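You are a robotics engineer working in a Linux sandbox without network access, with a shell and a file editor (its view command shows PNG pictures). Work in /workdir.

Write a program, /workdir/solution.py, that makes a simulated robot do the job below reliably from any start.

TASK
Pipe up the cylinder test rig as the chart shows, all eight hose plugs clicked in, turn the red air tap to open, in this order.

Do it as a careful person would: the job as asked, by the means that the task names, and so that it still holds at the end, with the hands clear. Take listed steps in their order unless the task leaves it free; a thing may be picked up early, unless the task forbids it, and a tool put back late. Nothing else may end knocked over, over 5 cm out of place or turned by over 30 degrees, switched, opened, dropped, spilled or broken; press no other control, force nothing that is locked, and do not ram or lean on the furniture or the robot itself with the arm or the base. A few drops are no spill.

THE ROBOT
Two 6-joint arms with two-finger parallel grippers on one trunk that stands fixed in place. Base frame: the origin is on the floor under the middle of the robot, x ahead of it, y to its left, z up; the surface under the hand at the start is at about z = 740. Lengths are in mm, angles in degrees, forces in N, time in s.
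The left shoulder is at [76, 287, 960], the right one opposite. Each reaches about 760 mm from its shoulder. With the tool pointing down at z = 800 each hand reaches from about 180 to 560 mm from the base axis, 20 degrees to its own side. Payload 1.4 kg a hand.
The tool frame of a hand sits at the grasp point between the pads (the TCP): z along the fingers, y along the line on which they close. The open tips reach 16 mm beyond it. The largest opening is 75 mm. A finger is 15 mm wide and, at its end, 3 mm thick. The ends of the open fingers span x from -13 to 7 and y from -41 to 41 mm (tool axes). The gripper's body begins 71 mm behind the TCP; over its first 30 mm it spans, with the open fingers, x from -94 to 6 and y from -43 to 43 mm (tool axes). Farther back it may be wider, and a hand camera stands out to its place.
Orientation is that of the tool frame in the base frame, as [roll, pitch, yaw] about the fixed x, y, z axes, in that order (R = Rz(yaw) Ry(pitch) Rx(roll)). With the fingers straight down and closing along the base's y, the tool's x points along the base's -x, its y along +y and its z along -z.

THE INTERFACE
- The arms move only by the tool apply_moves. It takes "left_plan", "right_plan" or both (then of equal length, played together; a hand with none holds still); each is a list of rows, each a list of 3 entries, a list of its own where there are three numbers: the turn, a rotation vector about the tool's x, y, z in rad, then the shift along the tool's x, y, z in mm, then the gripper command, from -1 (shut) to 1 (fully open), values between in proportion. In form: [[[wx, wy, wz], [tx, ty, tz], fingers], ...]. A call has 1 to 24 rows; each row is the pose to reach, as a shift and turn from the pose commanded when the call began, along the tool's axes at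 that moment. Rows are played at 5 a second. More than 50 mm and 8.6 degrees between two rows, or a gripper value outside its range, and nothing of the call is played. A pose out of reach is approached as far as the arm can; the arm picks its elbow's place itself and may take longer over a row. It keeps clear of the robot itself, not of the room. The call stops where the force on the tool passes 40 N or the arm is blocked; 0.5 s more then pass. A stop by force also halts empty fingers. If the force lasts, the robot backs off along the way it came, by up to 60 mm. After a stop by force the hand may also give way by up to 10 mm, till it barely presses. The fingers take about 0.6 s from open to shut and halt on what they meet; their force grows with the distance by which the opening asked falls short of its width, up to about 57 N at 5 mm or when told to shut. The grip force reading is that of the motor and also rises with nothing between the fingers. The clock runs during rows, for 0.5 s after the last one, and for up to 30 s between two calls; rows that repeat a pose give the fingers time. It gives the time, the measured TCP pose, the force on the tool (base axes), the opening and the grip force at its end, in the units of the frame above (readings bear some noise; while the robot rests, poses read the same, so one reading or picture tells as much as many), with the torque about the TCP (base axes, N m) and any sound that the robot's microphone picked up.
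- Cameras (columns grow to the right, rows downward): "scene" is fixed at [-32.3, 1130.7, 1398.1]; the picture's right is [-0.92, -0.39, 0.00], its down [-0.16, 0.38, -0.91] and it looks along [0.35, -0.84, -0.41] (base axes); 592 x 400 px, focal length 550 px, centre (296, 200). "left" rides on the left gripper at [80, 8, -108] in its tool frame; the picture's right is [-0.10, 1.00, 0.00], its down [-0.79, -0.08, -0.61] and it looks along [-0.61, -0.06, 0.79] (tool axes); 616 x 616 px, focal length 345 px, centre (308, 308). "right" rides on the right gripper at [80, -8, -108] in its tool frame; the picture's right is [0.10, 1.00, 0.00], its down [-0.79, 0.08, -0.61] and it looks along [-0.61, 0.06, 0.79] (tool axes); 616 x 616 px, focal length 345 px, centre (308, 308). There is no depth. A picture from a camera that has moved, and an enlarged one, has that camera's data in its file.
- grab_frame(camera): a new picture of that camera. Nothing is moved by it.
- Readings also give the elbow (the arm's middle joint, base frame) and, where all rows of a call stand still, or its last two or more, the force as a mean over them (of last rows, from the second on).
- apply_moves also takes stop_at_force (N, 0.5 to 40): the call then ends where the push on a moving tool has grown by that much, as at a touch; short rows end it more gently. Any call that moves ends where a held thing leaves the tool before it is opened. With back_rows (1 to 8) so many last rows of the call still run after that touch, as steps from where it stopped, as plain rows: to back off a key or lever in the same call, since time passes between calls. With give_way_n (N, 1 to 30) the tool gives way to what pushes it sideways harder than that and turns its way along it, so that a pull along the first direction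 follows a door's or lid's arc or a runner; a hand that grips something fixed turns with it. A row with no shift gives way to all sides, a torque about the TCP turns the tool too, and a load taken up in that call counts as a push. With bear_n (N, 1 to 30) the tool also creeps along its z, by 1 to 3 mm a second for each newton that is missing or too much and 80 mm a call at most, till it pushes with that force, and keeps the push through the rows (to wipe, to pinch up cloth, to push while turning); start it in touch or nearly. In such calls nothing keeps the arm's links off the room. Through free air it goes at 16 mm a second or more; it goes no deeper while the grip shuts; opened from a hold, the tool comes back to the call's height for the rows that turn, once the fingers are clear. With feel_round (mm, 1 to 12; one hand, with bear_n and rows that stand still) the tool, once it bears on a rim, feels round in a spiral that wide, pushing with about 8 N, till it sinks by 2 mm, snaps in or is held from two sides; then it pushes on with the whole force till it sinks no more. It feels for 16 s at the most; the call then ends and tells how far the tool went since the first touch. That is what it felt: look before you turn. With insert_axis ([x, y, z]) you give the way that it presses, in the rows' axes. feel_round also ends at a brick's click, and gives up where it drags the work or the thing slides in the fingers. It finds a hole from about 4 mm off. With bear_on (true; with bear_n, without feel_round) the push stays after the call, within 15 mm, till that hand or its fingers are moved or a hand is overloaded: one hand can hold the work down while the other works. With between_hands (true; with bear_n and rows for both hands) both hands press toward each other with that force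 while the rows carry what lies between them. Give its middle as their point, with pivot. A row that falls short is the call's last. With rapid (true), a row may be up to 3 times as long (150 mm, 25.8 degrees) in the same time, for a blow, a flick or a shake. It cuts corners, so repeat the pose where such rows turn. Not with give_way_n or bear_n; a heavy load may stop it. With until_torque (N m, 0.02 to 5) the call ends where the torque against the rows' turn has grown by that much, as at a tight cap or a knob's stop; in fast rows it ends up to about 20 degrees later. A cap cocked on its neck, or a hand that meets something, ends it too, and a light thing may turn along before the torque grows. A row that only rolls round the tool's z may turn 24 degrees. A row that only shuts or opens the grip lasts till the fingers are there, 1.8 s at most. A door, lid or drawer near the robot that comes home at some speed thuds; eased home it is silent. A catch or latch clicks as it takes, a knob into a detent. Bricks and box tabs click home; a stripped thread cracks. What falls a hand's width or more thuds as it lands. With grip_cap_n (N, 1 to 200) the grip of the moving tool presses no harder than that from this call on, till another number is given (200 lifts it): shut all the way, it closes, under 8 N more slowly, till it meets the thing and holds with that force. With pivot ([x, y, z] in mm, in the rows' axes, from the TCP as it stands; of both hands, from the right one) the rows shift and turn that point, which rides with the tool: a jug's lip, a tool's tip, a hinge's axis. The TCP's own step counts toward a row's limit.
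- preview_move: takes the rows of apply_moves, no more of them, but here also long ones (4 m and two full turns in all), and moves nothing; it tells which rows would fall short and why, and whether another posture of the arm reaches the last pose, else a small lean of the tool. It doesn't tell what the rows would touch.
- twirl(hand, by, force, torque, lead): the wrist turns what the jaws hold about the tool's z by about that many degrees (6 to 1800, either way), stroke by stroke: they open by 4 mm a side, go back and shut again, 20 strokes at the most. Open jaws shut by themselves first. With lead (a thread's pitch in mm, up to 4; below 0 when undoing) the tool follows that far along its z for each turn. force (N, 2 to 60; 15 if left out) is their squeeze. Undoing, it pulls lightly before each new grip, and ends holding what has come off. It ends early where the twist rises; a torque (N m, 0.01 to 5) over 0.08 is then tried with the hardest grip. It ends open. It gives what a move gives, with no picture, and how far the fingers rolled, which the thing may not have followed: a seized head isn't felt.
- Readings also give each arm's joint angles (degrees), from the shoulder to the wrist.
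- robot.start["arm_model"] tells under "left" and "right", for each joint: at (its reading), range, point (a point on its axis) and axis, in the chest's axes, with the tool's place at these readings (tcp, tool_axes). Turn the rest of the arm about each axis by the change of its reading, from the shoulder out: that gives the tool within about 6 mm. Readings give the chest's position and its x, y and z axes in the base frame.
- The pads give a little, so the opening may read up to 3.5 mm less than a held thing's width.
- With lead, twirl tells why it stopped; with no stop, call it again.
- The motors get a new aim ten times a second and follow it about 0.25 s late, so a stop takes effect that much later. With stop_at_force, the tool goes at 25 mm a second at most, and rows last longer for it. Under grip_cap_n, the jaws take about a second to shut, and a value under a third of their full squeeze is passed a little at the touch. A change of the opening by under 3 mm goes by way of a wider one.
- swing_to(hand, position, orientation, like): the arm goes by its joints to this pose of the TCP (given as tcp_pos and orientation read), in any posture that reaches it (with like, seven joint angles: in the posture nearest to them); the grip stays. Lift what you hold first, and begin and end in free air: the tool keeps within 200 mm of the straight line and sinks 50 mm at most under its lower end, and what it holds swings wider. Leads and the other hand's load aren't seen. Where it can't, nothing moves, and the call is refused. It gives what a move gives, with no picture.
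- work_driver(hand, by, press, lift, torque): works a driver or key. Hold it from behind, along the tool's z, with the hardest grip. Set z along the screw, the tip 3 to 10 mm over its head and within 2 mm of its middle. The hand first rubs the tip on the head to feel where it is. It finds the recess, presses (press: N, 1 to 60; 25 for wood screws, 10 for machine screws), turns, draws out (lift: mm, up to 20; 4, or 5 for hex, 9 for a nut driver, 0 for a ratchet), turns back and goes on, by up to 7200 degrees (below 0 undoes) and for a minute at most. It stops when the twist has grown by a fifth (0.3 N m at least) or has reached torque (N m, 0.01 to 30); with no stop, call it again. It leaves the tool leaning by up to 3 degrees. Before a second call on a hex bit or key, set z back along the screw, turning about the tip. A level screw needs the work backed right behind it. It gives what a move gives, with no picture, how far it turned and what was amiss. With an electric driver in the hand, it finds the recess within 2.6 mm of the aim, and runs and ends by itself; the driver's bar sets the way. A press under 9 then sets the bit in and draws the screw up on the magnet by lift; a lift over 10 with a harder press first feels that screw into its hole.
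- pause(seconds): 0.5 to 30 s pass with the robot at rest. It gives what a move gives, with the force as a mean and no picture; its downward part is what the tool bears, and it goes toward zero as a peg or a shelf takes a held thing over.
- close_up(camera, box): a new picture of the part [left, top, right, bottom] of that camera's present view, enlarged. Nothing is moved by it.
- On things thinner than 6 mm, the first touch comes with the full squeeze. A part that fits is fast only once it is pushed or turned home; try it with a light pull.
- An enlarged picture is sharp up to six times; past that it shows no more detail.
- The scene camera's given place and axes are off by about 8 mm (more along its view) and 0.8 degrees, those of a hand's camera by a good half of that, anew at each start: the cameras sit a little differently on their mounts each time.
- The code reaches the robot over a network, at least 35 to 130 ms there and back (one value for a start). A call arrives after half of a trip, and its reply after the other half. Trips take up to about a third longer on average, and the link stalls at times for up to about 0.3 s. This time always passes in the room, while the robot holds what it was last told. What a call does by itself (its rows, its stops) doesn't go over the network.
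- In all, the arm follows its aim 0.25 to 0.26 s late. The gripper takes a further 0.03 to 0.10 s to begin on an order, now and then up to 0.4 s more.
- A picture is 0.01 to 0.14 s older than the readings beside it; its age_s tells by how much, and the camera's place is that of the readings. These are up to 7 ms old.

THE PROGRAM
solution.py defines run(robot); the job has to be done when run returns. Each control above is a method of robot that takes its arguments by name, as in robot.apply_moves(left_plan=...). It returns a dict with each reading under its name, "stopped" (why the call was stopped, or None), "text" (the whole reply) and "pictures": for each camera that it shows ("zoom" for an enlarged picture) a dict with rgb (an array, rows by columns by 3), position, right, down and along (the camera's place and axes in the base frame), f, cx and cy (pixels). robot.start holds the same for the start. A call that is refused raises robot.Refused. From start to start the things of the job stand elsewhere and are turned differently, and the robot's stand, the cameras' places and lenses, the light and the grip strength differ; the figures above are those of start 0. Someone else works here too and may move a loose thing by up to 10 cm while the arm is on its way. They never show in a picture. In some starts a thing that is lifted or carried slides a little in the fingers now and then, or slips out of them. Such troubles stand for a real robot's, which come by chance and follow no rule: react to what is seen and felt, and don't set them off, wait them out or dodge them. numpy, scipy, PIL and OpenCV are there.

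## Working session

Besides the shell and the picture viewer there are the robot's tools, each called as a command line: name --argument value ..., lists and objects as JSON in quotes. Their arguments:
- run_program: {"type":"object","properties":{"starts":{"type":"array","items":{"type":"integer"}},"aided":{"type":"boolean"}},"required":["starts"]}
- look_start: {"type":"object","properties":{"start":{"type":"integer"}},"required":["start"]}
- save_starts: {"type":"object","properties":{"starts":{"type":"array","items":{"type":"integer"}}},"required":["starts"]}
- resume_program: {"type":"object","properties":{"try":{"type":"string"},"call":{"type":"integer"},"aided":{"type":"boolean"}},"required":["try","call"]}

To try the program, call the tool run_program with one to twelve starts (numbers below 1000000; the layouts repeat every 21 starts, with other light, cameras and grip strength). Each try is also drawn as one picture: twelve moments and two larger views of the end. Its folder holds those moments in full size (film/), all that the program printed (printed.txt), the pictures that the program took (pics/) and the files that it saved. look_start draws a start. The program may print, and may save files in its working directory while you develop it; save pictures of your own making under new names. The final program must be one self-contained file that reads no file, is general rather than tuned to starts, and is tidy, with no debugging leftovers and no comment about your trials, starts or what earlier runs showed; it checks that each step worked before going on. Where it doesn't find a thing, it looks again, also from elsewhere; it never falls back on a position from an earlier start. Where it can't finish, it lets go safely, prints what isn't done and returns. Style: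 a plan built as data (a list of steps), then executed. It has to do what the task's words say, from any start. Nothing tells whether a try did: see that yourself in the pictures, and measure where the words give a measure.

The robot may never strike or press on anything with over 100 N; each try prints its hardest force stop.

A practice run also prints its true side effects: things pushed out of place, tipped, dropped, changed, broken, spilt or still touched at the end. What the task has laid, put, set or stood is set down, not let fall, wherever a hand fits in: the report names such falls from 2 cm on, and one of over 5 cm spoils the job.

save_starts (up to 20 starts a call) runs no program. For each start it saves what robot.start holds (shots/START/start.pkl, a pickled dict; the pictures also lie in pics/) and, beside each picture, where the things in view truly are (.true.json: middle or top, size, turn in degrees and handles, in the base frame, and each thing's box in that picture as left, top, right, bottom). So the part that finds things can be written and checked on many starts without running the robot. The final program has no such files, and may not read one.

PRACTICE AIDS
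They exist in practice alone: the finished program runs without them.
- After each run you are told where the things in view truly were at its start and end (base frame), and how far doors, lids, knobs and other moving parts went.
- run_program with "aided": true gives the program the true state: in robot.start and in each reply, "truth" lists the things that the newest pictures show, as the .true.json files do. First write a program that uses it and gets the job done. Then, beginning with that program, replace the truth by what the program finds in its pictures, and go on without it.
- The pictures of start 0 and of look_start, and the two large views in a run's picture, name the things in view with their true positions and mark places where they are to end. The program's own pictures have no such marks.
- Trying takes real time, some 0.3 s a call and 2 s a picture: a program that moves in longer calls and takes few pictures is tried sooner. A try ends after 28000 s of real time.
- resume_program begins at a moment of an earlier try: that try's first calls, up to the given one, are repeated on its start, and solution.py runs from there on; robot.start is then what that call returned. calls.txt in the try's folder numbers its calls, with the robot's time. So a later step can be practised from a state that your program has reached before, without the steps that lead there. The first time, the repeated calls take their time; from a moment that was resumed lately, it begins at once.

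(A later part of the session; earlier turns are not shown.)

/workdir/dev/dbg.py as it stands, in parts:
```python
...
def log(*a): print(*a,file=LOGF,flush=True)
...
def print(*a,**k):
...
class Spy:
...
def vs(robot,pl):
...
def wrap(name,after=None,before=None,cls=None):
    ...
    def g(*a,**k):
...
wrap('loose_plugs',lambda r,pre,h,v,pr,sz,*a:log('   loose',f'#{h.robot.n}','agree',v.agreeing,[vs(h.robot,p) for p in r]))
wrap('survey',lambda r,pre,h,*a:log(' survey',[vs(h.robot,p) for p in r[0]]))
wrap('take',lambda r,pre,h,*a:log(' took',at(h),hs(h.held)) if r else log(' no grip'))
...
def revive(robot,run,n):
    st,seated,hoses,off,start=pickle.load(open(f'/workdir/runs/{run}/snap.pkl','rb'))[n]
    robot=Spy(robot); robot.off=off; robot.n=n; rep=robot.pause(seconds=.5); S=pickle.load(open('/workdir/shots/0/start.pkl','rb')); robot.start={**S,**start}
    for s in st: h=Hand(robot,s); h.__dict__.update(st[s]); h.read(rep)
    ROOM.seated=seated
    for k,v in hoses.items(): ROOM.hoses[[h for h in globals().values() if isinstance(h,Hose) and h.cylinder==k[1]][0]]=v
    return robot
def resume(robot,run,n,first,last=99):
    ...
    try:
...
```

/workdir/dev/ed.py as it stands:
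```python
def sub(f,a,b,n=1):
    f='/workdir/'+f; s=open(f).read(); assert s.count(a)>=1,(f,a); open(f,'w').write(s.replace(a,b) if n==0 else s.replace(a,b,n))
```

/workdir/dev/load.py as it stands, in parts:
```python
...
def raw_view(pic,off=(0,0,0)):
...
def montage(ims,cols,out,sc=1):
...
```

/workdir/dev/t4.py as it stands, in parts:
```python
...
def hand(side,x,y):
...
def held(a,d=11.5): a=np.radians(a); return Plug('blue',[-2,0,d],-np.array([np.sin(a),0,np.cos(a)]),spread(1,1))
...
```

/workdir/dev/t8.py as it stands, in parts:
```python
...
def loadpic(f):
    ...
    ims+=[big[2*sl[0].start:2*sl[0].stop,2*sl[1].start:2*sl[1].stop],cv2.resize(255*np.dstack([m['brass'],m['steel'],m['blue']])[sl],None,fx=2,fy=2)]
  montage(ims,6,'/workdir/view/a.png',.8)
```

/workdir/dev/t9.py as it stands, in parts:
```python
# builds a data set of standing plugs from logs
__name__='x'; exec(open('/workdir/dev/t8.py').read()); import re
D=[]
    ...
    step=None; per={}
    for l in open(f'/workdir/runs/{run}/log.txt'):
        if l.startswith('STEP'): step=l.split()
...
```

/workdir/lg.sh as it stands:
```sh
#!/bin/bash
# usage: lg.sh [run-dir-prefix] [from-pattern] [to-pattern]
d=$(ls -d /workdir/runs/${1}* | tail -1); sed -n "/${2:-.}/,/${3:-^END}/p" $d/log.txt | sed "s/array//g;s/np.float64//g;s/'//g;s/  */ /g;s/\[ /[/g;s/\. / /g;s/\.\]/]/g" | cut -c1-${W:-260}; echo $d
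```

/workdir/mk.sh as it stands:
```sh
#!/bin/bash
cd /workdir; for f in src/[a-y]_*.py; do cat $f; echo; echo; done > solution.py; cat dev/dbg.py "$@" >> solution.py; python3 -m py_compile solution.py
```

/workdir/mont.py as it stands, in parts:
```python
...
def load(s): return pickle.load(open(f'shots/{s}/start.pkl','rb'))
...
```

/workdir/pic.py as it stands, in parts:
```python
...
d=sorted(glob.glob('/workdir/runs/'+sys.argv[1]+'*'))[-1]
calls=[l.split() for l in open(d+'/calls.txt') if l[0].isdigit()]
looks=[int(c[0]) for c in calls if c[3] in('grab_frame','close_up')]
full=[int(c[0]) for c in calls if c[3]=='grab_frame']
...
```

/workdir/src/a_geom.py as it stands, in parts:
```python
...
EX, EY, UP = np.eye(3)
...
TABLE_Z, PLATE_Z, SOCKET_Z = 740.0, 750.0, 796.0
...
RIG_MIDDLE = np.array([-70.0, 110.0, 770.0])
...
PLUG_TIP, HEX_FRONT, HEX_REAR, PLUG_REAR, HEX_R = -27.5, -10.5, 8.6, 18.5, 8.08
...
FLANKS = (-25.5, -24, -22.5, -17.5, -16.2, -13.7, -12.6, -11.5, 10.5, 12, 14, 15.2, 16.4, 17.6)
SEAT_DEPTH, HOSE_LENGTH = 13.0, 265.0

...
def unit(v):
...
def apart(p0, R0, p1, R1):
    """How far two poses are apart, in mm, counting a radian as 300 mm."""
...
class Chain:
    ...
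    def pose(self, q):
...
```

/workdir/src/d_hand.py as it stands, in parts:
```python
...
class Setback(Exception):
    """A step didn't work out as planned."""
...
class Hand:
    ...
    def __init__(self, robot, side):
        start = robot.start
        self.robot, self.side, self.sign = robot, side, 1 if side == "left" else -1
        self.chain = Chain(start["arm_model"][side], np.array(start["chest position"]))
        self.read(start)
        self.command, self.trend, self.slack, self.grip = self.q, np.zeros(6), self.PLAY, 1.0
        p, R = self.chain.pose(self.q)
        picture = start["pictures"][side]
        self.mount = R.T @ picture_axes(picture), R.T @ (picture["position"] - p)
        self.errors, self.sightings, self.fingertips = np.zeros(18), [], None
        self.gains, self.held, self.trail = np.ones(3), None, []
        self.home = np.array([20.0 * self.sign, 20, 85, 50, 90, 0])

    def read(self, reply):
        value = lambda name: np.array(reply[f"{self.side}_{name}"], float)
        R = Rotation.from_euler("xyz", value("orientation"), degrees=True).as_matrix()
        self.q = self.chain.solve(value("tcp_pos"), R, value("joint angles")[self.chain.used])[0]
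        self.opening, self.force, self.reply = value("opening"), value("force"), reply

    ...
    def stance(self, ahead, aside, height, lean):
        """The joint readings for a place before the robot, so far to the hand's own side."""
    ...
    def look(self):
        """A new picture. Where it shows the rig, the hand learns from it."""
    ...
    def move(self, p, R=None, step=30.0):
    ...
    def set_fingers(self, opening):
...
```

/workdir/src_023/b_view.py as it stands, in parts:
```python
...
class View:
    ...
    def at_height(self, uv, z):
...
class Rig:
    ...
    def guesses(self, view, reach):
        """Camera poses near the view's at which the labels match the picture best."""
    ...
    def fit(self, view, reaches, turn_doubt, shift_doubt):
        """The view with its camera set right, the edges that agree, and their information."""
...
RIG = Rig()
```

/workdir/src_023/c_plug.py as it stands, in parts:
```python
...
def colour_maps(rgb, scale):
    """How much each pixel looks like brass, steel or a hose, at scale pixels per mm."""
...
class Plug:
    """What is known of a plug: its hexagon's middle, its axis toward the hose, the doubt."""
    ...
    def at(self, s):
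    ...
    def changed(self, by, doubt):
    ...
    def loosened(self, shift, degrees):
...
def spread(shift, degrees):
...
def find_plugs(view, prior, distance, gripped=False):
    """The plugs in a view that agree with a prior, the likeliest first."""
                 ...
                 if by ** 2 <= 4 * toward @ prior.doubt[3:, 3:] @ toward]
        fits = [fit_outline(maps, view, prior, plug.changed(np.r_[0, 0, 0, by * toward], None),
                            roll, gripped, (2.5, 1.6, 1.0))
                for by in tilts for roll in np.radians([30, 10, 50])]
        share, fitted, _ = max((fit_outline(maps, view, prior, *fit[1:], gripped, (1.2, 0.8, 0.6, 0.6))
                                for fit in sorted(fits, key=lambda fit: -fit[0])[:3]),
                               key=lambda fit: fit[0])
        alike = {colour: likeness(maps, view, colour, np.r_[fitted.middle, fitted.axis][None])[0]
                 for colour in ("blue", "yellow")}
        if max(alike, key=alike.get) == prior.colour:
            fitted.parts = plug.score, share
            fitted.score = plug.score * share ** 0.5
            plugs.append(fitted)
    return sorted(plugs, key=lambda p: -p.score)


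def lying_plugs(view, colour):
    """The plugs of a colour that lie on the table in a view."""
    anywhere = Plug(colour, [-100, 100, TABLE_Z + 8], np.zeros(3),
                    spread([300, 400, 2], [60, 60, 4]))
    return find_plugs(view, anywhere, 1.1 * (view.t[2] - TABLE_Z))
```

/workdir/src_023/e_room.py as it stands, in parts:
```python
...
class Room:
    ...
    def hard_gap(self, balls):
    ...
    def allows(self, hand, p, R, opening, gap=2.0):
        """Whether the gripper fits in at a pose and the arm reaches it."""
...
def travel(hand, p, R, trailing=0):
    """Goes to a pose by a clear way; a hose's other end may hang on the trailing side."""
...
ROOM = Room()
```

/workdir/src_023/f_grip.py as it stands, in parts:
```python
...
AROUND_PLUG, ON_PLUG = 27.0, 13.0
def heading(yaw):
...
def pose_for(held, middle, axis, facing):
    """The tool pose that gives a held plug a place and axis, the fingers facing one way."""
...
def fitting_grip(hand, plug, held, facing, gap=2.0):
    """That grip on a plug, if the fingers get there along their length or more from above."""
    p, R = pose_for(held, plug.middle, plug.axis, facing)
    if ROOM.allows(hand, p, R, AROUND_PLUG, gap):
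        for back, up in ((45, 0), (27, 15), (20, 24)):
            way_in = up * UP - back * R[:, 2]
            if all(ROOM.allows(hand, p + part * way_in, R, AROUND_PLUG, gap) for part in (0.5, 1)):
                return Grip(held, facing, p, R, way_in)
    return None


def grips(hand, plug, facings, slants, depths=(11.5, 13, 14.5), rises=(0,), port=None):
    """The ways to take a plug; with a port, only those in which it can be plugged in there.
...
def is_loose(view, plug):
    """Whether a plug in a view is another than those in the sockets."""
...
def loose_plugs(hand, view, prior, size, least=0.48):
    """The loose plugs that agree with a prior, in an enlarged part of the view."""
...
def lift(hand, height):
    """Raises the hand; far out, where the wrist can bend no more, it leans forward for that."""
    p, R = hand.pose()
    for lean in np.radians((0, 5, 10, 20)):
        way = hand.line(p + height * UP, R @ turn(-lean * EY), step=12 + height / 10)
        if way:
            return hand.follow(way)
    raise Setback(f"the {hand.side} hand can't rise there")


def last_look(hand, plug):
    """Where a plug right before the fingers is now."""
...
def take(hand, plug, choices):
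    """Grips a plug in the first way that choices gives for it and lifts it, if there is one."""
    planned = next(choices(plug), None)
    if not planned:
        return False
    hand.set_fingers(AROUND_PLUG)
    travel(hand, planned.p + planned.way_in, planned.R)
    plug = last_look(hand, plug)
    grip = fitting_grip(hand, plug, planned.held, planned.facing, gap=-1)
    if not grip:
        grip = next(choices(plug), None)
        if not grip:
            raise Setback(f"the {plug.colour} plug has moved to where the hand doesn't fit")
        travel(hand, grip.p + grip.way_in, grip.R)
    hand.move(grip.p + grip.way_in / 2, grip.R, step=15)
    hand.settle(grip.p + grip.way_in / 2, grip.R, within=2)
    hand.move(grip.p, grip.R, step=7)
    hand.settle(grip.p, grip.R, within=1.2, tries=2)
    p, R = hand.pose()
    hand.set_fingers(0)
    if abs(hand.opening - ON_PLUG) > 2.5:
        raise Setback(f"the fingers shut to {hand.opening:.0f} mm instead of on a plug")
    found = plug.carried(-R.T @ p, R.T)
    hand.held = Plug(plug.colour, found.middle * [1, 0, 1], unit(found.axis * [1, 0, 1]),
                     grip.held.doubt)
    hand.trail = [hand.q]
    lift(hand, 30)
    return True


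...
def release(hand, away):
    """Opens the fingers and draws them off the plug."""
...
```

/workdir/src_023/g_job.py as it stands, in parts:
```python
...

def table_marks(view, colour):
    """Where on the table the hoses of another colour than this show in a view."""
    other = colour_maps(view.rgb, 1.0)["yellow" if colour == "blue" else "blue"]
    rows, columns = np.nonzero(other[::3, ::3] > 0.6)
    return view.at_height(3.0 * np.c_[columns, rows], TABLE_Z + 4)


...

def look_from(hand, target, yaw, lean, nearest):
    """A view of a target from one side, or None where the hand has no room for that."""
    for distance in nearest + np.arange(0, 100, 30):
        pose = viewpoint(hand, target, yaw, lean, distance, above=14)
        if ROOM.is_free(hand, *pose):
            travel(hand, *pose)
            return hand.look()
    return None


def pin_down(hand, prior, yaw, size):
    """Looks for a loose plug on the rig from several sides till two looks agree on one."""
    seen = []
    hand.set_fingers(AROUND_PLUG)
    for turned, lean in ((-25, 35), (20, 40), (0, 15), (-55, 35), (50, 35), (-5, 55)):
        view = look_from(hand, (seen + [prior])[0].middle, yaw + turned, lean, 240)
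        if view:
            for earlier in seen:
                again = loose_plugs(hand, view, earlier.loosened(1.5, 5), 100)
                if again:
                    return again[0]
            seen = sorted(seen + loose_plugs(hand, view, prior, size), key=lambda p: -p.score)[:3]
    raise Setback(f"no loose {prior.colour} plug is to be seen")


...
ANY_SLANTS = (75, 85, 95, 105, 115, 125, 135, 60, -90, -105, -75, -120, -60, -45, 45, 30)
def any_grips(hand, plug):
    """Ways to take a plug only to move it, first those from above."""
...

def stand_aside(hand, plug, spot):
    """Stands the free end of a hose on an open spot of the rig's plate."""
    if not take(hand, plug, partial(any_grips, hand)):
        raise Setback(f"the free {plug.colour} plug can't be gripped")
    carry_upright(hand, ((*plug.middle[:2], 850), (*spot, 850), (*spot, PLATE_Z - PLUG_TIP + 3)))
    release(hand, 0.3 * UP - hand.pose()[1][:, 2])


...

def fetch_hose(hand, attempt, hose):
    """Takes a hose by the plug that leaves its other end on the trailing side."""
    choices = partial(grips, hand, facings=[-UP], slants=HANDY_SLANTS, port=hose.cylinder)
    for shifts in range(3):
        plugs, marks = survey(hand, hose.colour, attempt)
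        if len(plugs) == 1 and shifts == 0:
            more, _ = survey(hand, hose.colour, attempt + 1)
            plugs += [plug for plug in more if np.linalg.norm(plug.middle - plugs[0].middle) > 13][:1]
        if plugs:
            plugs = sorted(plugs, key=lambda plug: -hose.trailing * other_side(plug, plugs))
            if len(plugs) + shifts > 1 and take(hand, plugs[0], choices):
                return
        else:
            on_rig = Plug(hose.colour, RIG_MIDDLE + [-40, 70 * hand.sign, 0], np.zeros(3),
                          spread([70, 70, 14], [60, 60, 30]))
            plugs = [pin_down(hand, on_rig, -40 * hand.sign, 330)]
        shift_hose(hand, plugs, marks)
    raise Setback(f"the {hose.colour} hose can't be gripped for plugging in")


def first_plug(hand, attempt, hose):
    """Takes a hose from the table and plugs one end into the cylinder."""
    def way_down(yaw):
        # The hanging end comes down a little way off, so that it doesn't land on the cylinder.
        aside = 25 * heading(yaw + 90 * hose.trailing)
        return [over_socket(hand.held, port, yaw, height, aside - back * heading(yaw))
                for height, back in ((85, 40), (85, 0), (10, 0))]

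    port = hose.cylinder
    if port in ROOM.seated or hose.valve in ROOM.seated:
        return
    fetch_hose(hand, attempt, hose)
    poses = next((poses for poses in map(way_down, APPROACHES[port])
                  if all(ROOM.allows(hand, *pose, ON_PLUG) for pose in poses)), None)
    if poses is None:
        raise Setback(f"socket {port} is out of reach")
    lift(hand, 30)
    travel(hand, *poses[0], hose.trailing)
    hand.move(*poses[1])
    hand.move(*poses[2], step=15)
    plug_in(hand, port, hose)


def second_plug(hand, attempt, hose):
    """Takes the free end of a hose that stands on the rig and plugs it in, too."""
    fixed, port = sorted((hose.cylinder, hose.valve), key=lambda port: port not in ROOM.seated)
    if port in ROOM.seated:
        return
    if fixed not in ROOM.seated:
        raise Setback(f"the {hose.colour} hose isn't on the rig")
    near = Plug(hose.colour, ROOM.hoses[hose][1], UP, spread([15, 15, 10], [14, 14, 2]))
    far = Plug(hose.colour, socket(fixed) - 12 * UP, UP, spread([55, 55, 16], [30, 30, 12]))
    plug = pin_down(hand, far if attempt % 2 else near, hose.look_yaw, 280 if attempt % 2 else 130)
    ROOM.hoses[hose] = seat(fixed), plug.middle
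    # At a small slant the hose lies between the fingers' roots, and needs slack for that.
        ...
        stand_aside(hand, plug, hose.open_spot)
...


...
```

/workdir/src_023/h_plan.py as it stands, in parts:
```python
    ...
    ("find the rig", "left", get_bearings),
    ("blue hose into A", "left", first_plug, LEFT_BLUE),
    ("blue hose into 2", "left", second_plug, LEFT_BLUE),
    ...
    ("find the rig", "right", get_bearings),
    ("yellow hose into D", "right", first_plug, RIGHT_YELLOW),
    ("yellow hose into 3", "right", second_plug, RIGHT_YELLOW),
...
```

```bash
cd /workdir && W=300 ./lg.sh 023_start17 'STEP blue hose into C' | grep loose | head -8; cat > dev/t22.py <<'E'
exec(open('/workdir/dev/t4.py').read().split("if __name__")[0])
def ax(az,t): return heading(az)*np.sin(np.radians(t))+UP*np.cos(np.radians(t))
def yl(R):
    z=R[:,2]; y=R[:,1]; yaw=np.degrees(np.arctan2(-y[0],y[1])); f=heading(yaw)
    return np.array([yaw,np.degrees(np.arctan2(z@f,-z[2])),np.degrees(np.arcsin(y[2]))]).round()
for seated,c,az,t in ((list('A2B1D'),(-142,66,794),132,56),(list('A2B1D3'),(-100,178,757),-96,88),(list('A2B1D3'),(-127,183,760),-96,80),(list('A'),(-88,212,803),-164,39)):
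  ROOM.seated=seated
  pl=Plug('blue',np.array(c)+4.5*ax(az,t),ax(az,t),spread(1,1))
  for side in ('right','left'):
    h=hand(side,569,-5); t0=time.time()
    F=[unit(heading(y)*k-UP) for k in (0.35,0.8,2) for y in range(0,360,45)]
    G=list(grips(h,pl,F,ANY_SLANTS,(13,),(0,-5,5)))
    print(c,side,len(list(any_grips(h,pl))),len(G),f'{time.time()-t0:.1f}s',[yl(g.R).tolist() for g in G[:5]])
E
python3 dev/t22.py
```

```text
 loose #438 agree 170 [[-105 173.5 760 ] az-96 t88 s0.76 d[-5 -4.5 3 ] Ty-7t88]
 loose #441 agree 175 []
 loose #442 agree 175 []
 loose #445 agree 189 [[-99.3 176.2 757.8] az-95 t88 s0.68 d[0.7 -1.8 0.8] Ty-7t88]
 loose #455 agree 170 [[-106.8 171.1 761.9] az-97 t87 s0.76 d[-6.8 -6.9 4.9] Ty-7t88, [-140.6 171.8 772.7] az-102 t86 s0.50 d[-13.6 -11.2 12.7] Ty-29t70]
 loose #458 agree 177 []
 loose #459 agree 177 []
 loose #460 agree 177 []
(-142, 66, 794) right 0 40 1.6s [[124.0, 40.0, -11.0], [119.0, 43.0, -19.0], [118.0, 43.0, -20.0], [124.0, 50.0, -11.0], [120.0, 52.0, -17.0]]
(-142, 66, 794) left 0 16 1.4s [[-80.0, -37.0, 38.0], [-76.0, -33.0, 35.0], [-60.0, -6.0, 17.0], [-61.0, -6.0, 19.0], [-56.0, -5.0, 11.0]]
(-100, 178, 757) right 0 0 0.8s []
(-100, 178, 757) left 0 0 0.8s []
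(-127, 183, 760) right 1 0 1.8s []
(-127, 183, 760) left 12 74 2.3s [[-96.0, 5.0, -2.0], [-96.0, 5.0, 2.0], [-95.0, 5.0, 4.0], [-94.0, 5.0, 9.0], [-96.0, 5.0, -2.0]]
(-88, 212, 803) right 34 5 1.8s [[114.0, 62.0, -39.0], [-66.0, -47.0, 39.0], [114.0, 47.0, -39.0], [143.0, 9.0, -33.0], [114.0, 31.0, -39.0]]
(-88, 212, 803) left 16 7 1.1s [[36.0, -9.0, -16.0], [37.0, -9.0, -16.0], [-127.0, -0.0, 26.0], [-127.0, -0.0, 26.0], [-127.0, -0.0, 26.0]]
```

```bash
cd /workdir && cat > /tmp/ed2.py <<'E'
exec(open('/workdir/dev/ed.py').read())
f='src/g_job.py'
s=open('/workdir/'+f).read()
a=s.index('def table_marks'); b=s.index('def look_from')
s=s[:a]+'''class Lying(NamedTuple):
    """A hose on the table: its plugs, and points along its tube."""
    plugs: list
    marks: np.ndarray

    def room(self, places):
        return cdist(places, self.marks).min(1, initial=np.inf)


def survey(hand, colour):
    """How the hose of a colour and the other hose lie on the hand's side of the table."""
    def on_side(X, nearest, farthest):
        x, y, _ = (X - RIG_MIDDLE).T
        return (np.abs(x + 20) < 200) & (nearest < hand.sign * y) & (hand.sign * y < farthest)

    def lying(name):
        marks = np.vstack([table_marks(view, name) for view in views])
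        for plug in plugs:
            if plug.colour != name:
                marks = marks[np.linalg.norm(marks - plug.at(-6.0), axis=1) > 21]
        return Lying([plug for plug in plugs if plug.colour == name][:2],
                     marks[on_side(marks, 160, 410)])

    views, found = [], []
    for aside in (270, 200, 320):
        aside += hand.sign * (RIG_MIDDLE[1] - hand.errors[10])
        for lean in (-5, 22):
            travel(hand, *hand.pose(hand.stance(300, aside, 1000, lean)))
            hand.set_fingers(75)
            views.append(hand.look())
            found += [plug for plug in lying_plugs(views[-1]) if is_loose(views[-1], plug)]
        plugs = []
        for plug in sorted(found, key=lambda plug: -plug.score):
            if (plug.score > 0.52 and on_side(plug.middle, 0, 430)
                    and ROOM.hard_gap(np.r_[plug.middle, 0][None]) > 3
                    and all(np.linalg.norm(plug.middle - other.middle) > 13 for other in plugs)):
                plugs.append(plug)
        if len(lying(colour).plugs) == 2:
            break
    return tuple(map(lying, sorted(COLOURS, key=lambda name: name != colour)))


def other_leg(plug, plugs, along=80.0):
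    """How far to the left of a plug, seen toward its hose, the hose's other leg runs."""
    return sum(np.cross(plug.axis, other.at(along) - plug.middle)[2] for other in plugs)


def lies_open(plugs):
    """Whether both plugs of a hose are seen, with its legs well apart and not crossed."""
    gaps = [other_leg(plugs[0], plugs, along) for along in (0.0, 60.0)] if plugs else [0]
    return min(gaps) > 20 or max(gaps) < -20


'''+s[b:]
a=s.index('def pin_down'); b=s.index('def stand_aside')
s=s[:a]+'''def pin_down(hand, priors, yaw):
    """Looks at the rig from several sides, and yields the loose plugs on which two looks agree.

    Each prior comes with the width to search; a later one is for where the first fits badly.
    """
    seen = []
    for turned, lean in ((-25, 35), (20, 40), (0, 15), (-55, 35), (50, 35), (-5, 55)):
        hand.set_fingers(AROUND_PLUG)
        view = look_from(hand, (seen + [priors[0][0]])[0].middle, yaw + turned, lean, 240)
        if view:
            agreed = (loose_plugs(hand, view, earlier.loosened(1.5, 5), 100) for earlier in seen)
            yield from (again[0] for again in agreed if again)
            for prior, size in priors:
                new = loose_plugs(hand, view, prior, size)
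                if new and new[0].score > 0.62:
                    break
            seen = sorted(seen + new, key=lambda plug: -plug.score)[:3]


# ---------------------------------------------------------------- bringing a plug within reach

HANDY_SLANTS = (63, 67, 71)
ANY_SLANTS = (75, 85, 95, 105, 115, 125, 135, 60, -90, -105, -75, -120, -60, -45, 45, 30)


def any_grips(hand, plug):
    """Ways to take a plug only to move it, first those from above."""
    around = [heading(-hand.sign * yaw) for yaw in (45, 20, 70, 0, 90, -20, -45)]
    aslant = [unit(out * heading(yaw) - UP) for out in (0.35, 0.8, 2) for yaw in range(0, 360, 45)]
    yield from grips(hand, plug, [-UP], ANY_SLANTS)
    yield from grips(hand, plug, around, (50, 40, 60, 30, 75, 15))
    yield from grips(hand, plug, aslant, ANY_SLANTS, depths=(12.5,), rises=(0, -5, 5))


def lay_down(hand, other, side):
    """Lays the held hose down clear of the other, where it can be gripped for plugging in.

    Its free end is on the left (1) or right (-1) side. That lands first, and the held end is
    drawn away from it, so that the legs don't cross.
    """
    held, (p, _) = hand.held, hand.pose()
    spots = [Plug(held.colour, [x, RIG_MIDDLE[1] + hand.sign * y, TABLE_Z + HEX_R], heading(yaw),
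                  spread(3, 5))
             for x in range(-230, -110, 20) for y in range(195, 380, 20) for yaw in (0, -15, 15)]

    def cost(spot):
        leg = spot.at(np.array([0.0, 55, 110]))
        legs = np.r_[leg, leg + 65 * side * np.cross(UP, spot.axis)]
        aside = hand.sign * (legs[:, 1] - RIG_MIDDLE[1])
        room = np.min([other.room(legs), aside - 140, 420 - aside], 0)
        crowding = (np.maximum(45 - room, 0) ** 2).sum()
        return np.linalg.norm(spot.middle - p) + 60 * abs(spot.axis[1]) + crowding / 5

    for spot in sorted(spots, key=cost):
        down, R = pose_for(held, spot.middle, spot.axis, -UP)
        across = side * np.cross(UP, spot.axis)
        way = [down + 20 * spot.axis + 30 * across + 90 * UP, down + 25 * across + 30 * UP]
        if (ROOM.allows(hand, down, R, AROUND_PLUG, gap=-3)
                and all(ROOM.allows(hand, place, R, AROUND_PLUG) for place in way)
                and all(any(grips(hand, spot.changed(np.r_[x, 0, 0, 0, 0, 0], spot.doubt),
                                  [-UP], HANDY_SLANTS[:1])) for x in (-12, 12))):
            travel(hand, way[0], R)
            for place, step in ((way[1], 15), (down + 8 * UP, 10), (down, 4)):
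                hand.move(place, R, step)
            return release(hand, -R[:, 2])
    raise Setback("there is no free spot for the hose")


def shift_hose(hand, plug, side, other):
    """Moves a hose by a plug to a free spot of the table; tells whether it could be gripped."""
    if not take(hand, plug, partial(any_grips, hand)):
        return False
    lift(hand, 110 if plug.middle[2] > PLATE_Z + 4 else 60)
    lay_down(hand, other, side)
    return True


def sort_out(hand, hoses, count):
    """Shifts the first of two hoses if it can, each time by another plug than the last time."""
    for mine, other in (hoses, hoses[::-1]):
        plugs = sorted(mine.plugs, key=lambda plug: -other.room([plug.middle])[0])
        for plug in plugs[::-1] if count % 2 else plugs:
            if shift_hose(hand, plug, np.sign(other_leg(plug, plugs)), other):
                return
    raise Setback("the hose lies out of reach")


def clear_rig(hand, colour, other):
    """Takes a hose that lies loose on the rig back to the table."""
    on_rig = Plug(colour, RIG_MIDDLE + [-40, 70 * hand.sign, 0], np.zeros(3),
                  spread([70, 70, 14], [60, 60, 30]))
    if not any(shift_hose(hand, plug, 0, other)
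               for plug in pin_down(hand, [(on_rig, 330)], -40 * hand.sign)):
        raise Setback(f"no {colour} hose is to be found within reach")


'''+s[b:]
a=s.index('def fetch_hose'); b=s.index('def first_plug')
s=s[:a]+'''def fetch_hose(hand, attempt, hose):
    """Takes a hose by the plug that leaves its other end on the trailing side.

    A hose that is crossed, caught in the other or awkward to grip is first laid out anew.
    """
    choices = partial(grips, hand, facings=[-UP], slants=HANDY_SLANTS, port=hose.cylinder)
    for shifts in range(6):
        mine, other = survey(hand, hose.colour)
        if not mine.plugs:
            clear_rig(hand, hose.colour, other)
            continue
        caught = bool(other.plugs) and (other.room(mine.marks) < 8).sum() > 2
        plug = max(mine.plugs, key=lambda plug: hose.trailing * other_leg(plug, mine.plugs))
        if (lies_open(mine.plugs) and not caught or shifts > 3) and take(hand, plug, choices):
            return
        if caught and shifts % 2:
            sort_out(hand, (other, mine), attempt + shifts // 2)
        else:
            sort_out(hand, (mine, other), attempt + shifts // (1 + caught))
    raise Setback(f"the {hose.colour} hose can't be gripped for plugging in")


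'''+s[b:]
open('/workdir/'+f,'w').write(s)
sub(f,'''    plug = pin_down(hand, far if attempt % 2 else near, hose.look_yaw, 280 if attempt % 2 else 130)
''','''    plug = next(pin_down(hand, [(near, 130), (far, 280)][attempt % 2:], hose.look_yaw), None)
    if plug is None:
        raise Setback(f"the free {hose.colour} plug isn't to be seen")
''')
sub('src/c_plug.py','''def lying_plugs(view, colour):
    """The plugs of a colour that lie on the table in a view."""
    anywhere = Plug(colour, [-100, 100, TABLE_Z + 8], np.zeros(3),
                    spread([300, 400, 2], [60, 60, 4]))
    return find_plugs(view, anywhere, 1.1 * (view.t[2] - TABLE_Z))''','''def lying_plugs(view):
    """The plugs that lie on the table in a view."""
    anywhere = [-100, 100, TABLE_Z + 8], np.zeros(3), spread([300, 400, 2], [60, 60, 4])
    return [plug for colour in COLOURS
            for plug in find_plugs(view, Plug(colour, *anywhere), 1.1 * (view.t[2] - TABLE_Z))]


def table_marks(view, colour):
    """The places on the table at which a view shows the colour of a hose."""
    rows, columns = np.nonzero(colour_maps(view.rgb, 1.0)[colour][::3, ::3] > 0.6)
    return view.at_height(3.0 * np.c_[columns, rows], TABLE_Z + 4)''')
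sub('src/c_plug.py','for colour in ("blue", "yellow")}','for colour in COLOURS}')
sub('src/a_geom.py','SEAT_DEPTH, HOSE_LENGTH = 13.0, 265.0','SEAT_DEPTH, HOSE_LENGTH, COLOURS = 13.0, 265.0, ("blue", "yellow")')
f='src/f_grip.py'
sub(f,'''    if ROOM.allows(hand, p, R, AROUND_PLUG, gap):
        for back''','''    if (ROOM.allows(hand, p, R, AROUND_PLUG, gap)
            and all(apart(p, R, *pose) > 15 for pose in hand.missed)):
        for back''')
sub(f,'''    plug = last_look(hand, plug)
    grip = fitting_grip(hand, plug, planned.held, planned.facing, gap=-1)
    if not grip:
        grip = next(choices(plug), None)
        if not grip:
            raise Setback(f"the {plug.colour} plug has moved to where the hand doesn't fit")
        travel(hand, grip.p + grip.way_in, grip.R)
''','''    plug = last_look(hand, plug)
    grip = fitting_grip(hand, plug, planned.held, planned.facing, gap=0)
    if not grip:
        grip = next(choices(plug), None)
        if not grip:
            return False
        travel(hand, grip.p + grip.way_in, grip.R)
''')
sub(f,'''    p, R = hand.pose()
    hand.set_fingers(0)
    if abs(hand.opening - ON_PLUG) > 2.5:
        raise Setback(f"the fingers shut to {hand.opening:.0f} mm instead of on a plug")
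''','''    p, R = hand.pose()
    if (grip.p - p) @ R[:, 2] < 4:
        hand.set_fingers(0)
    if abs(hand.opening - ON_PLUG) > 2.5:
        hand.missed.append((grip.p, grip.R))
        raise Setback(f"the fingers don't get round the {plug.colour} plug")
    hand.missed = []
''')
sub('src/d_hand.py','self.gains, self.held, self.trail = np.ones(3), None, []','self.gains, self.held, self.trail, self.missed = np.ones(3), None, [], []')
sub('dev/dbg.py',"wrap('survey',lambda r,pre,h,*a:log(' survey',[vs(h.robot,p) for p in r[0]]))","wrap('survey',lambda r,pre,h,*a:log(' survey',f'#{h.robot.n}','open',lies_open(r[0].plugs),'touch',(r[1].room(r[0].marks)<8).sum(),[vs(h.robot,p) for p in r[0].plugs],'other',[p.middle[:2].round() for p in r[1].plugs]))")
E
python3 /tmp/ed2.py; cat > dev/e14.py <<'E'
def run(robot): resume(robot,'023_start17',184,8,12)
E
./mk.sh dev/e14.py
```

```text
(no output)
```

```bash
cd /workdir && cat > /tmp/ed3.py <<'E'
exec(open('/workdir/dev/ed.py').read())
sub('src/g_job.py','''        if view:
            agreed = (loose_plugs(hand, view, earlier.loosened(1.5, 5), 100) for earlier in seen)
            yield from (again[0] for again in agreed if again)
            for prior, size in priors:
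                new = loose_plugs(hand, view, prior, size)
                if new and new[0].score > 0.62:
                    break
''','''        if not view:
            continue
        for earlier in seen:
            again = loose_plugs(hand, view, earlier.loosened(1.5, 5), 100, least=0.53)
            if again:
                seen.remove(earlier)
                yield again[0]
                break
        else:
            for prior, size in priors:
                new = loose_plugs(hand, view, prior, size)
                if new and new[0].score > 0.6:
                    break
''')
E
python3 /tmp/ed3.py; ./mk.sh dev/e14.py; cat > dev/t23.py <<'E'
exec(open('/workdir/dev/t8.py').read().split("if __name__")[0])
import re
ims=[]
for run in sys.argv[1:]:
    d=sorted(glob.glob(f'runs/{run}*'))[-1]; SN=pickle.load(open(d+'/snap.pkl','rb')); calls=[l.split() for l in open(d+'/calls.txt') if l[0].isdigit()]
    for step,side,col in (('blue hose into A','left','blue'),('yellow hose into D','right','yellow')):
        m=re.search(f'STEP {step} \\w+ #(\\d+)',open(d+'/log.txt').read())
        if not m: continue
        n=int(m[1]); off=SN[n][3]; ns=[c[0] for c in calls if int(c[0])>n and c[3]=='grab_frame'][:2]
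        V=[]
        for f in subprocess.check_output(['python3','pic.py',run,*ns]).decode().split():
            v=raw_view(loadpic(f),off); f,ag,_=max([RIG.fit(g,(6,4,3,2,2),2,10) for g in RIG.guesses(v,35)] or [(v,0,0)],key=lambda f:f[1])
            if ag<60: f=v
            f.rgb=f.rgb*SN[n][0][side]['gains'].astype(np.float32); V.append(f)
        class H:
            sign=1 if side=='left' else -1; errors=np.zeros(18); k=0
            def pose(s,q): return 0,0
            def stance(s,*a): pass
            def set_fingers(s,a): pass
            def look(s): s.k+=1; return V[(s.k-1)%2]
        travel=lambda *a:None; t=time.time()
        a,b=survey(H(),col); touch=(b.room(a.marks)<8).sum(); print(run,side,len(a.plugs),len(b.plugs),lies_open(a.plugs),touch,f'{time.time()-t:.1f}')
        im=np.zeros((380,300,3),np.uint8)
        for L,c in ((a,(255,0,0)),(b,(0,255,0))):
            for X in L.marks: cv2.circle(im,(int(abs(X[1]-110)-130),int(90-X[0])),1,c,-1)
            for p in L.plugs: cv2.circle(im,(int(abs(p.middle[1]-110)-130),int(90-p.middle[0])),6,c,1)
        cv2.putText(im,f'{run[4:]} {side} {touch}',(5,20),0,.6,(255,255,255),1); ims.append(im)
montage(ims,6,'view/a.png',.8)
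E
python3 dev/t23.py 023_start17 023_start18 023_start11 023_start12 022_start4 022_start6 022_start7 020_start2 020_start13
```

```text
023_start17 left 2 2 True 3 3.4
023_start17 right 2 2 False 38 6.1
023_start18 left 2 2 True 0 2.9
023_start18 right 2 2 True 4 6.2
023_start11 left 2 2 True 0 3.9
023_start11 right 2 2 True 0 6.1
023_start12 left 2 2 True 0 4.9
023_start12 right 2 2 True 4 9.6
022_start4 left 2 2 True 2 3.2
022_start4 right 2 2 True 0 8.7
022_start6 left 2 2 True 3 4.0
022_start6 right 2 2 True 0 7.3
022_start7 left 2 2 True 1 4.3
022_start7 right 2 2 True 0 5.5
020_start2 left 2 2 True 0 3.1
020_start2 right 2 2 True 0 6.8
020_start13 left 2 2 True 0 3.4
020_start13 right 2 2 True 0 6.3
```

View /workdir/view/a.png

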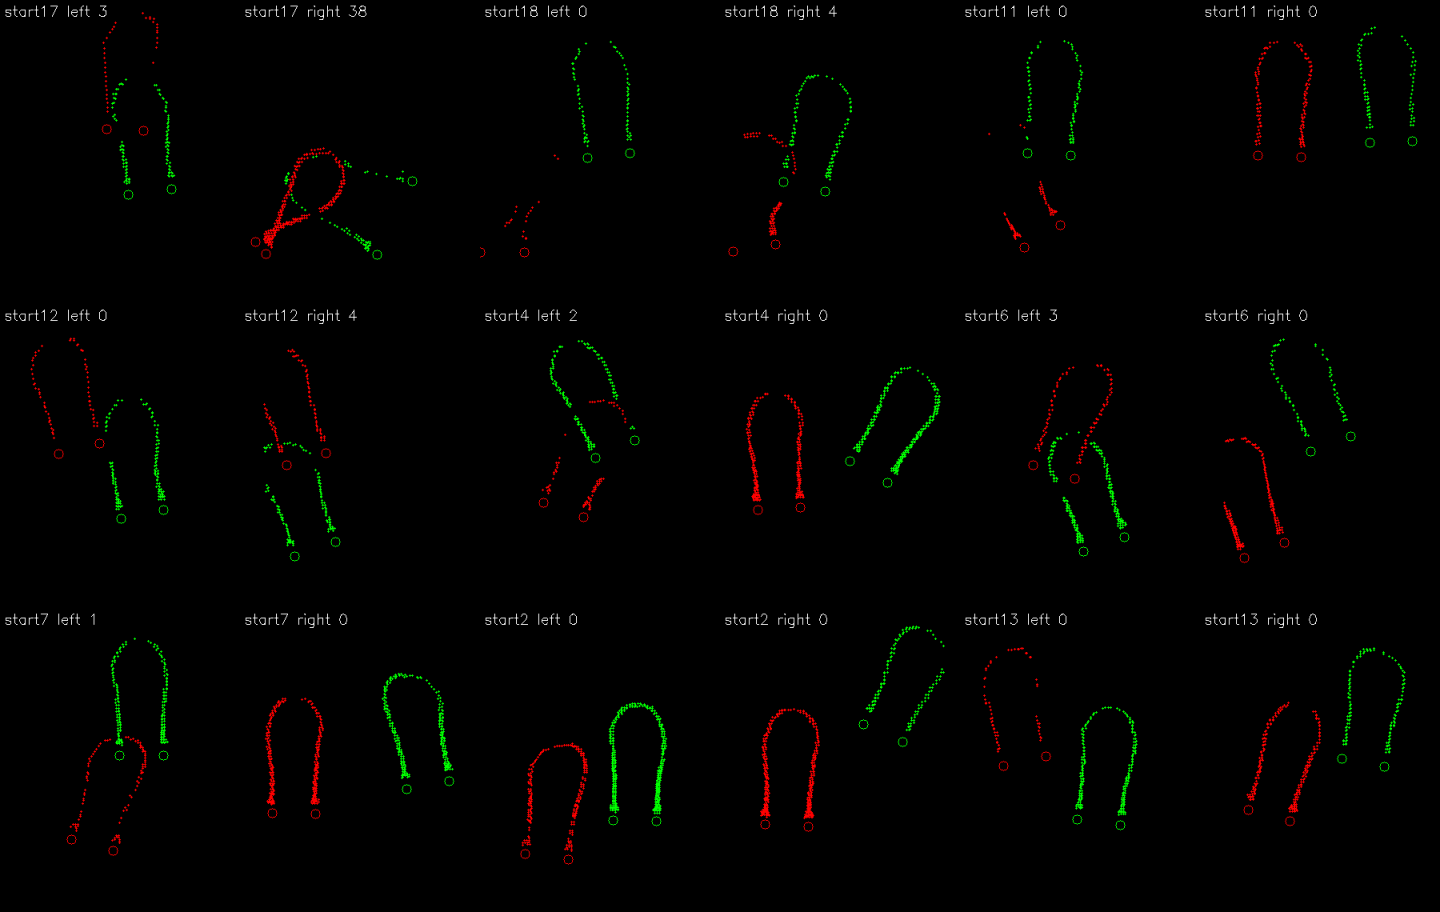

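```bash
cd /workdir && cat > /tmp/ed4.py <<'E'
exec(open('/workdir/dev/ed.py').read())
sub('src/c_plug.py','''[::3, ::3] > 0.6)
    return view.at_height(3.0 *''','''[::2, ::2] > 0.15)
    return view.at_height(2.0 *''')
sub('src/g_job.py','''    return min(gaps) > 20 or max(gaps) < -20

''','''    return min(gaps) > 20 or max(gaps) < -20


def lies_under(mine, other):
    """Whether another hose may hold a hose down: it touches it, and not just with its ends."""
    touching = mine.marks[other.room(mine.marks) < 6]
    ends = [np.linalg.norm(touching - plug.at(20.0), axis=1) for plug in other.plugs]
    return bool(ends) and (np.min(ends, 0) > 40).sum() > 3

''')
sub('src/g_job.py','''        caught = bool(other.plugs) and (other.room(mine.marks) < 8).sum() > 2
''','''        caught = lies_under(mine, other)
''')
sub('src/g_job.py','if caught and shifts % 2:','if caught and shifts % 2 == 0:')
sub('dev/t23.py',"lies_open(a.plugs),touch","lies_open(a.plugs),lies_under(a,b),lies_under(b,a),touch")
sub('dev/dbg.py',"'touch',(r[1].room(r[0].marks)<8).sum()","'under',lies_under(*r),(r[1].room(r[0].marks)<6).sum()")
E
python3 /tmp/ed4.py; ./mk.sh dev/e14.py; python3 dev/t23.py 023_start17 023_start18 023_start11 023_start12 022_start4 022_start6 022_start7 020_start2 020_start13
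```

```text
023_start17 left 2 2 True True False 28 4.8
023_start17 right 2 2 False True True 186 6.8
023_start18 left 2 2 True False False 0 3.3
023_start18 right 2 2 True False True 55 8.6
023_start11 left 2 2 True False True 19 5.0
023_start11 right 2 2 True False False 0 7.4
023_start12 left 2 2 True False False 2 5.3
023_start12 right 2 2 True True False 25 8.8
022_start4 left 2 2 True False True 34 4.0
022_start4 right 2 2 True False False 0 7.2
022_start6 left 2 2 True True False 20 5.1
022_start6 right 2 2 True False False 0 7.8
022_start7 left 2 2 True False True 27 5.9
022_start7 right 2 2 True False False 0 8.0
020_start2 left 2 2 True False False 0 4.4
020_start2 right 2 2 True False False 0 8.8
020_start13 left 2 2 True False False 0 4.4
020_start13 right 2 2 True False False 0 9.1
```

View /workdir/view/a.png

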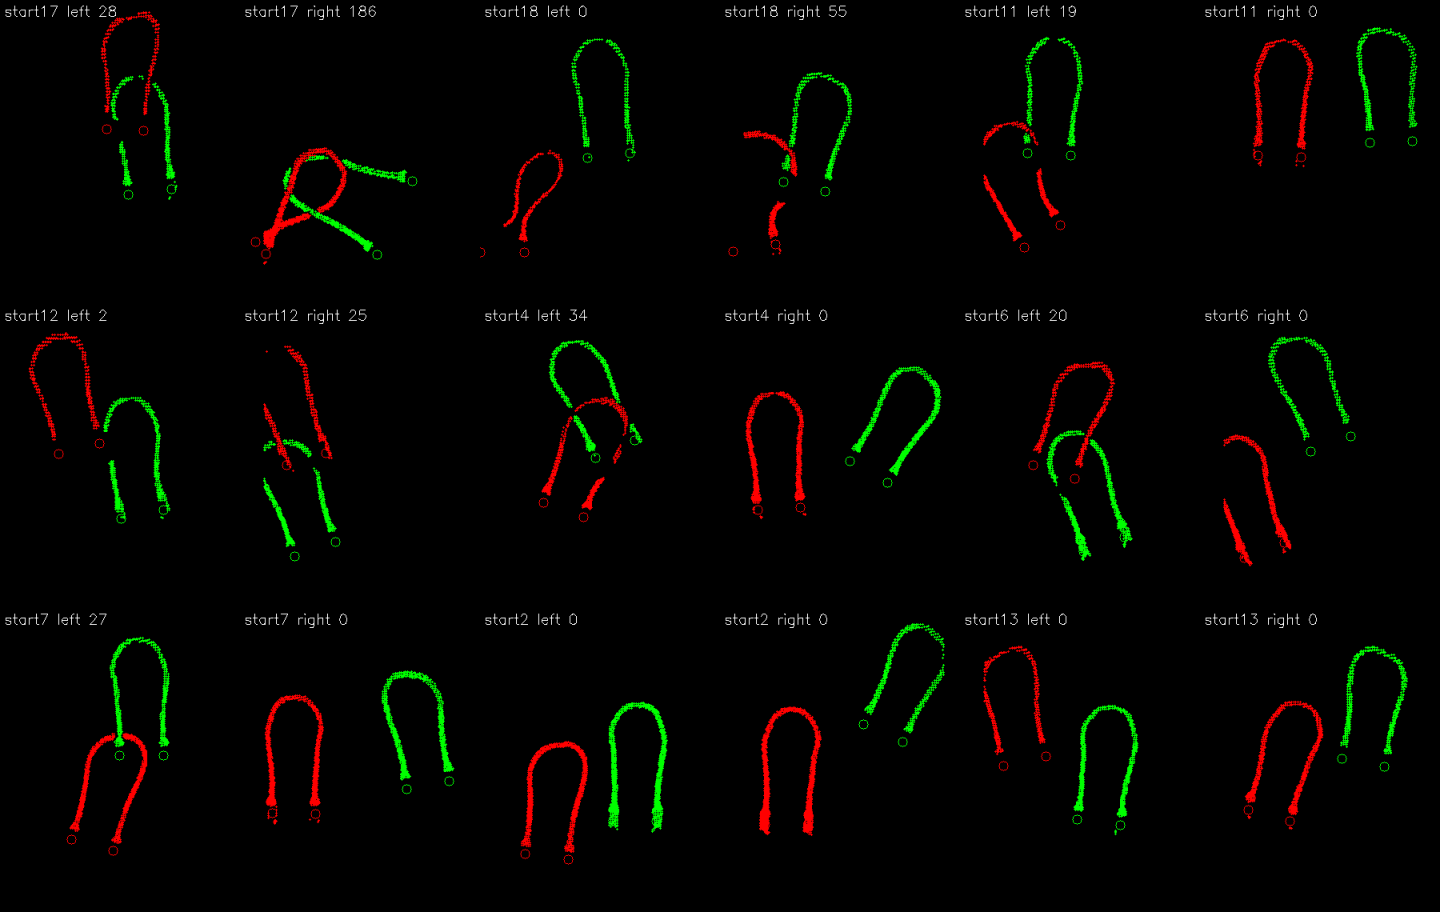

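```bash
cd /workdir && cat > /tmp/ed5.py <<'E'
exec(open('/workdir/dev/ed.py').read())
s=open('/workdir/src/g_job.py').read(); a=s.index('def lies_under'); b=s.index('def look_from'); open('/workdir/src/g_job.py','w').write(s[:a]+s[b:])
sub('src/g_job.py','''        caught = lies_under(mine, other)
''','''        caught = bool(other.plugs) and (other.room(mine.marks) < 6).sum() > 8
''')
sub('src/g_job.py','if caught and shifts % 2 == 0:','if caught and shifts % 2:')
sub('dev/t23.py',"lies_under(a,b),lies_under(b,a),","")
sub('dev/dbg.py',"'under',lies_under(*r),","'touch',")
E
python3 /tmp/ed5.py; ./mk.sh dev/e14.py
```

```text
(no output)
```

resume_program --try "023_start17" --call 184 --aided true

```text
start 17: the program crashed; ended at 273 s after 1 calls; force stops 0; side effects: none; picture: runs/025_start17/film.png
truly, at the start (base frame, mm): yellow air hose middle [505.0, 412.0, 744.0]; yellow hose plug middle [418.0, 450.0, 748.0], turned 84.0 degrees; yellow hose plug middle [410.0, 396.0, 748.0], turned 83.0 degrees; blue air hose middle [582.0, 397.0, 747.0]; blue hose plug middle [490.0, 414.0, 749.0], turned 95.0 degrees; blue hose plug middle [493.0, 369.0, 748.0], turned 91.0 degrees; yellow air hose middle [410.0, -107.0, 750.0]; yellow hose plug middle [355.0, -40.0, 749.0], turned -152.0 degrees; yellow hose plug middle [337.0, -55.0, 748.0], turned -114.0 degrees; blue air hose middle [422.0, -140.0, 747.0]; blue hose plug middle [338.0, -200.0, 748.0], turned 143.0 degrees; blue hose plug middle [433.0, -245.0, 748.0], turned 169.0 degrees; red air tap middle [566.0, -5.0, 796.0], turned to 0.0 degrees (shut 0.0, open -90.0); valve bonnet middle [381.0, -372.0, 767.0], turned 90.0 degrees; valve bonnet middle [444.0, -370.0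, 767.0], turned 85.0 degrees; valve bonnet middle [504.0, -372.0, 767.0], turned 91.0 degrees
truly, at the end (base frame, mm): yellow air hose middle [539.0, 174.0, 895.0]; yellow hose plug middle [569.0, 220.0, 806.0], turned 26.0 degrees; yellow hose plug middle [494.0, 135.0, 806.0], turned 132.0 degrees; blue air hose middle [540.0, 199.0, 895.0]; blue hose plug middle [494.0, 225.0, 806.0], turned 26.0 degrees; blue hose plug middle [569.0, 170.0, 806.0], turned 111.0 degrees; yellow air hose middle [410.0, -107.0, 750.0]; yellow hose plug middle [355.0, -40.0, 749.0], turned -152.0 degrees; yellow hose plug middle [337.0, -55.0, 748.0], turned -114.0 degrees; blue air hose middle [422.0, -140.0, 747.0]; blue hose plug middle [338.0, -200.0, 748.0], turned 143.0 degrees; blue hose plug middle [433.0, -245.0, 748.0], turned 169.0 degrees; red air tap middle [566.0, -5.0, 796.0], turned to 0.0 degrees (shut 0.0, open -90.0); piping chart middle [734.0, 159.0, 873.0], turned -87.0 degrees; blue t-shirt middle [318.0, 703.0, 766.0], its own corners (two of the hem, then the upper outer ends) [[429.0, 650.0, 742.0], [308.0, 627.0, 742.0], [411.0, 773.0, 751.0], [405.0, 575.0, 741.0]], the middle of its top edge [217.0, 669.0, 743.0], 17% lying open; valve bonnet middle [381.0, -372.0, 767.0], turned 90.0 degrees
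truly, parts that move: red air tap turns from 0 (shut) to -90 (open) degrees: 0 at the start, 0 to 0 on the way, 0 at the end
Traceback (most recent call last):
  File "solution.py", line 1701, in run
    def run(robot): resume(robot,'023_start17',184,8,12)
                    ~~~~~~^^^^^^^^^^^^^^^^^^^^^^^^^^^^^^
  File "solution.py", line 1698, in resume
    if not carry_out(HANDS[side],name,action,details): break
           ~~~~~~~~~^^^^^^^^^^^^^^^^^^^^^^^^^^^^^^^^^
  File "solution.py", line 1676, in carry_out
    log('STEP',name,h.side,f'#{h.robot.n} t{h.robot.t:.0f}'); snapshot(h.robot); r=_co(h,name,action,details)
                                                                                   ~~~^^^^^^^^^^^^^^^^^^^^^^^
  File "solution.py", line 1556, in carry_out
    action(hand, attempt, *details)
    ~~~~~~^^^^^^^^^^^^^^^^^^^^^^^^^
  File "solution.py", line 1405, in first_plug
    fetch_hose(hand, attempt, hose)
    ~~~~~~~~~~^^^^^^^^^^^^^^^^^^^^^
  File "solution.py", line 1379, in fetch_hose
    mine, other = survey(hand, hose.colour)
                  ~~~~~~^^^^^^^^^^^^^^^^^^^
  File "solution.py", line 1622, in g
    r=f(*a,**k)
  File "solution.py", line 1189, in survey
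    travel(hand, *hand.pose(hand.stance(300, aside, 1000, lean)))
    ~~~~~~^^^^^^^^^^^^^^^^^^^^^^^^^^^^^^^^^^^^^^^^^^^^^^^^^^^^^^^
  File "solution.py", line 1622, in g
    r=f(*a,**k)
  File "solution.py", line 901, in travel
    shortfall = ROOM.shortfall(hand, way, trailing)
  File "solution.py", line 863, in shortfall
    shape, poses = gripper_balls(hand.sign, hand.opening), [hand.pose(q) for q in way]
                   ~~~~~~~~~~~~~^^^^^^^^^^^^^^^^^^^^^^^^^
TypeError: unhashable type: 'numpy.ndarray'
```

```bash
cd /workdir && python3 - <<'E'
exec(open('/workdir/dev/ed.py').read())
sub('src/d_hand.py','''        self.opening, self.force, self.reply = value("opening"), value("force"), reply''','''        self.opening, self.force, self.reply = float(value("opening")), value("force"), reply''')
E
./mk.sh dev/e14.py
```

```text
(no output)
```

resume_program --try "023_start17" --call 184 --aided true

```text
start 17: the program ran to its end; ended at 471 s after 123 calls; force stops 0; side effects: none; picture: runs/026_start17/film.png
truly, at the start (base frame, mm): yellow air hose middle [505.0, 412.0, 744.0]; yellow hose plug middle [418.0, 450.0, 748.0], turned 84.0 degrees; yellow hose plug middle [410.0, 396.0, 748.0], turned 83.0 degrees; blue air hose middle [582.0, 397.0, 747.0]; blue hose plug middle [490.0, 414.0, 749.0], turned 95.0 degrees; blue hose plug middle [493.0, 369.0, 748.0], turned 91.0 degrees; yellow air hose middle [410.0, -107.0, 750.0]; yellow hose plug middle [355.0, -40.0, 749.0], turned -152.0 degrees; yellow hose plug middle [337.0, -55.0, 748.0], turned -114.0 degrees; blue air hose middle [422.0, -140.0, 747.0]; blue hose plug middle [338.0, -200.0, 748.0], turned 143.0 degrees; blue hose plug middle [433.0, -245.0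, 748.0], turned 169.0 degrees; red air tap middle [566.0, -5.0, 796.0], turned to 0.0 degrees (shut 0.0, open -90.0); valve bonnet middle [381.0, -372.0, 767.0], turned 90.0 degrees; valve bonnet middle [444.0, -370.0, 767.0], turned 85.0 degrees; valve bonnet middle [504.0, -372.0, 767.0], turned 91.0 degrees
truly, at the end (base frame, mm): yellow air hose middle [539.0, 174.0, 895.0]; yellow hose plug middle [569.0, 220.0, 806.0], turned 26.0 degrees; yellow hose plug middle [494.0, 135.0, 806.0], turned 132.0 degrees; blue air hose middle [540.0, 199.0, 895.0]; blue hose plug middle [494.0, 225.0, 806.0], turned 26.0 degrees; blue hose plug middle [569.0, 170.0, 806.0], turned 111.0 degrees; yellow air hose middle [441.0, -248.0, 760.0]; yellow hose plug middle [356.0, -265.0, 747.0], turned -88.0 degrees; yellow hose plug middle [361.0, -285.0, 748.0], turned -49.0 degrees; blue air hose middle [457.0, -223.0, 754.0]; blue hose plug middle [391.0, -285.0, 750.0], turned -60.0 degrees; blue hose plug middle [410.0, -293.0, 749.0], turned -16.0 degrees; red air tap middle [566.0, -5.0, 796.0], turned to 0.0 degrees (shut 0.0, open -90.0); valve bonnet middle [381.0, -373.0, 767.0], turned 90.0 degrees; valve bonnet middle [444.0, -370.0, 767.0], turned 85.0 degrees; valve body middle [380.0, -438.0, 764.0], turned -83.0 degrees
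truly, parts that move: red air tap turns from 0 (shut) to -90 (open) degrees: 0 at the start, 0 to 0 on the way, 0 at the end
yellow hose into D: the fingers don't get round the yellow plug
yellow hose into D: the fingers don't get round the blue plug
yellow hose into D: the fingers don't get round the yellow plug
yellow hose into D: the fingers don't get round the yellow plug
yellow hose into D: the fingers don't get round the yellow plug
yellow hose into D: the fingers don't get round the yellow plug
```

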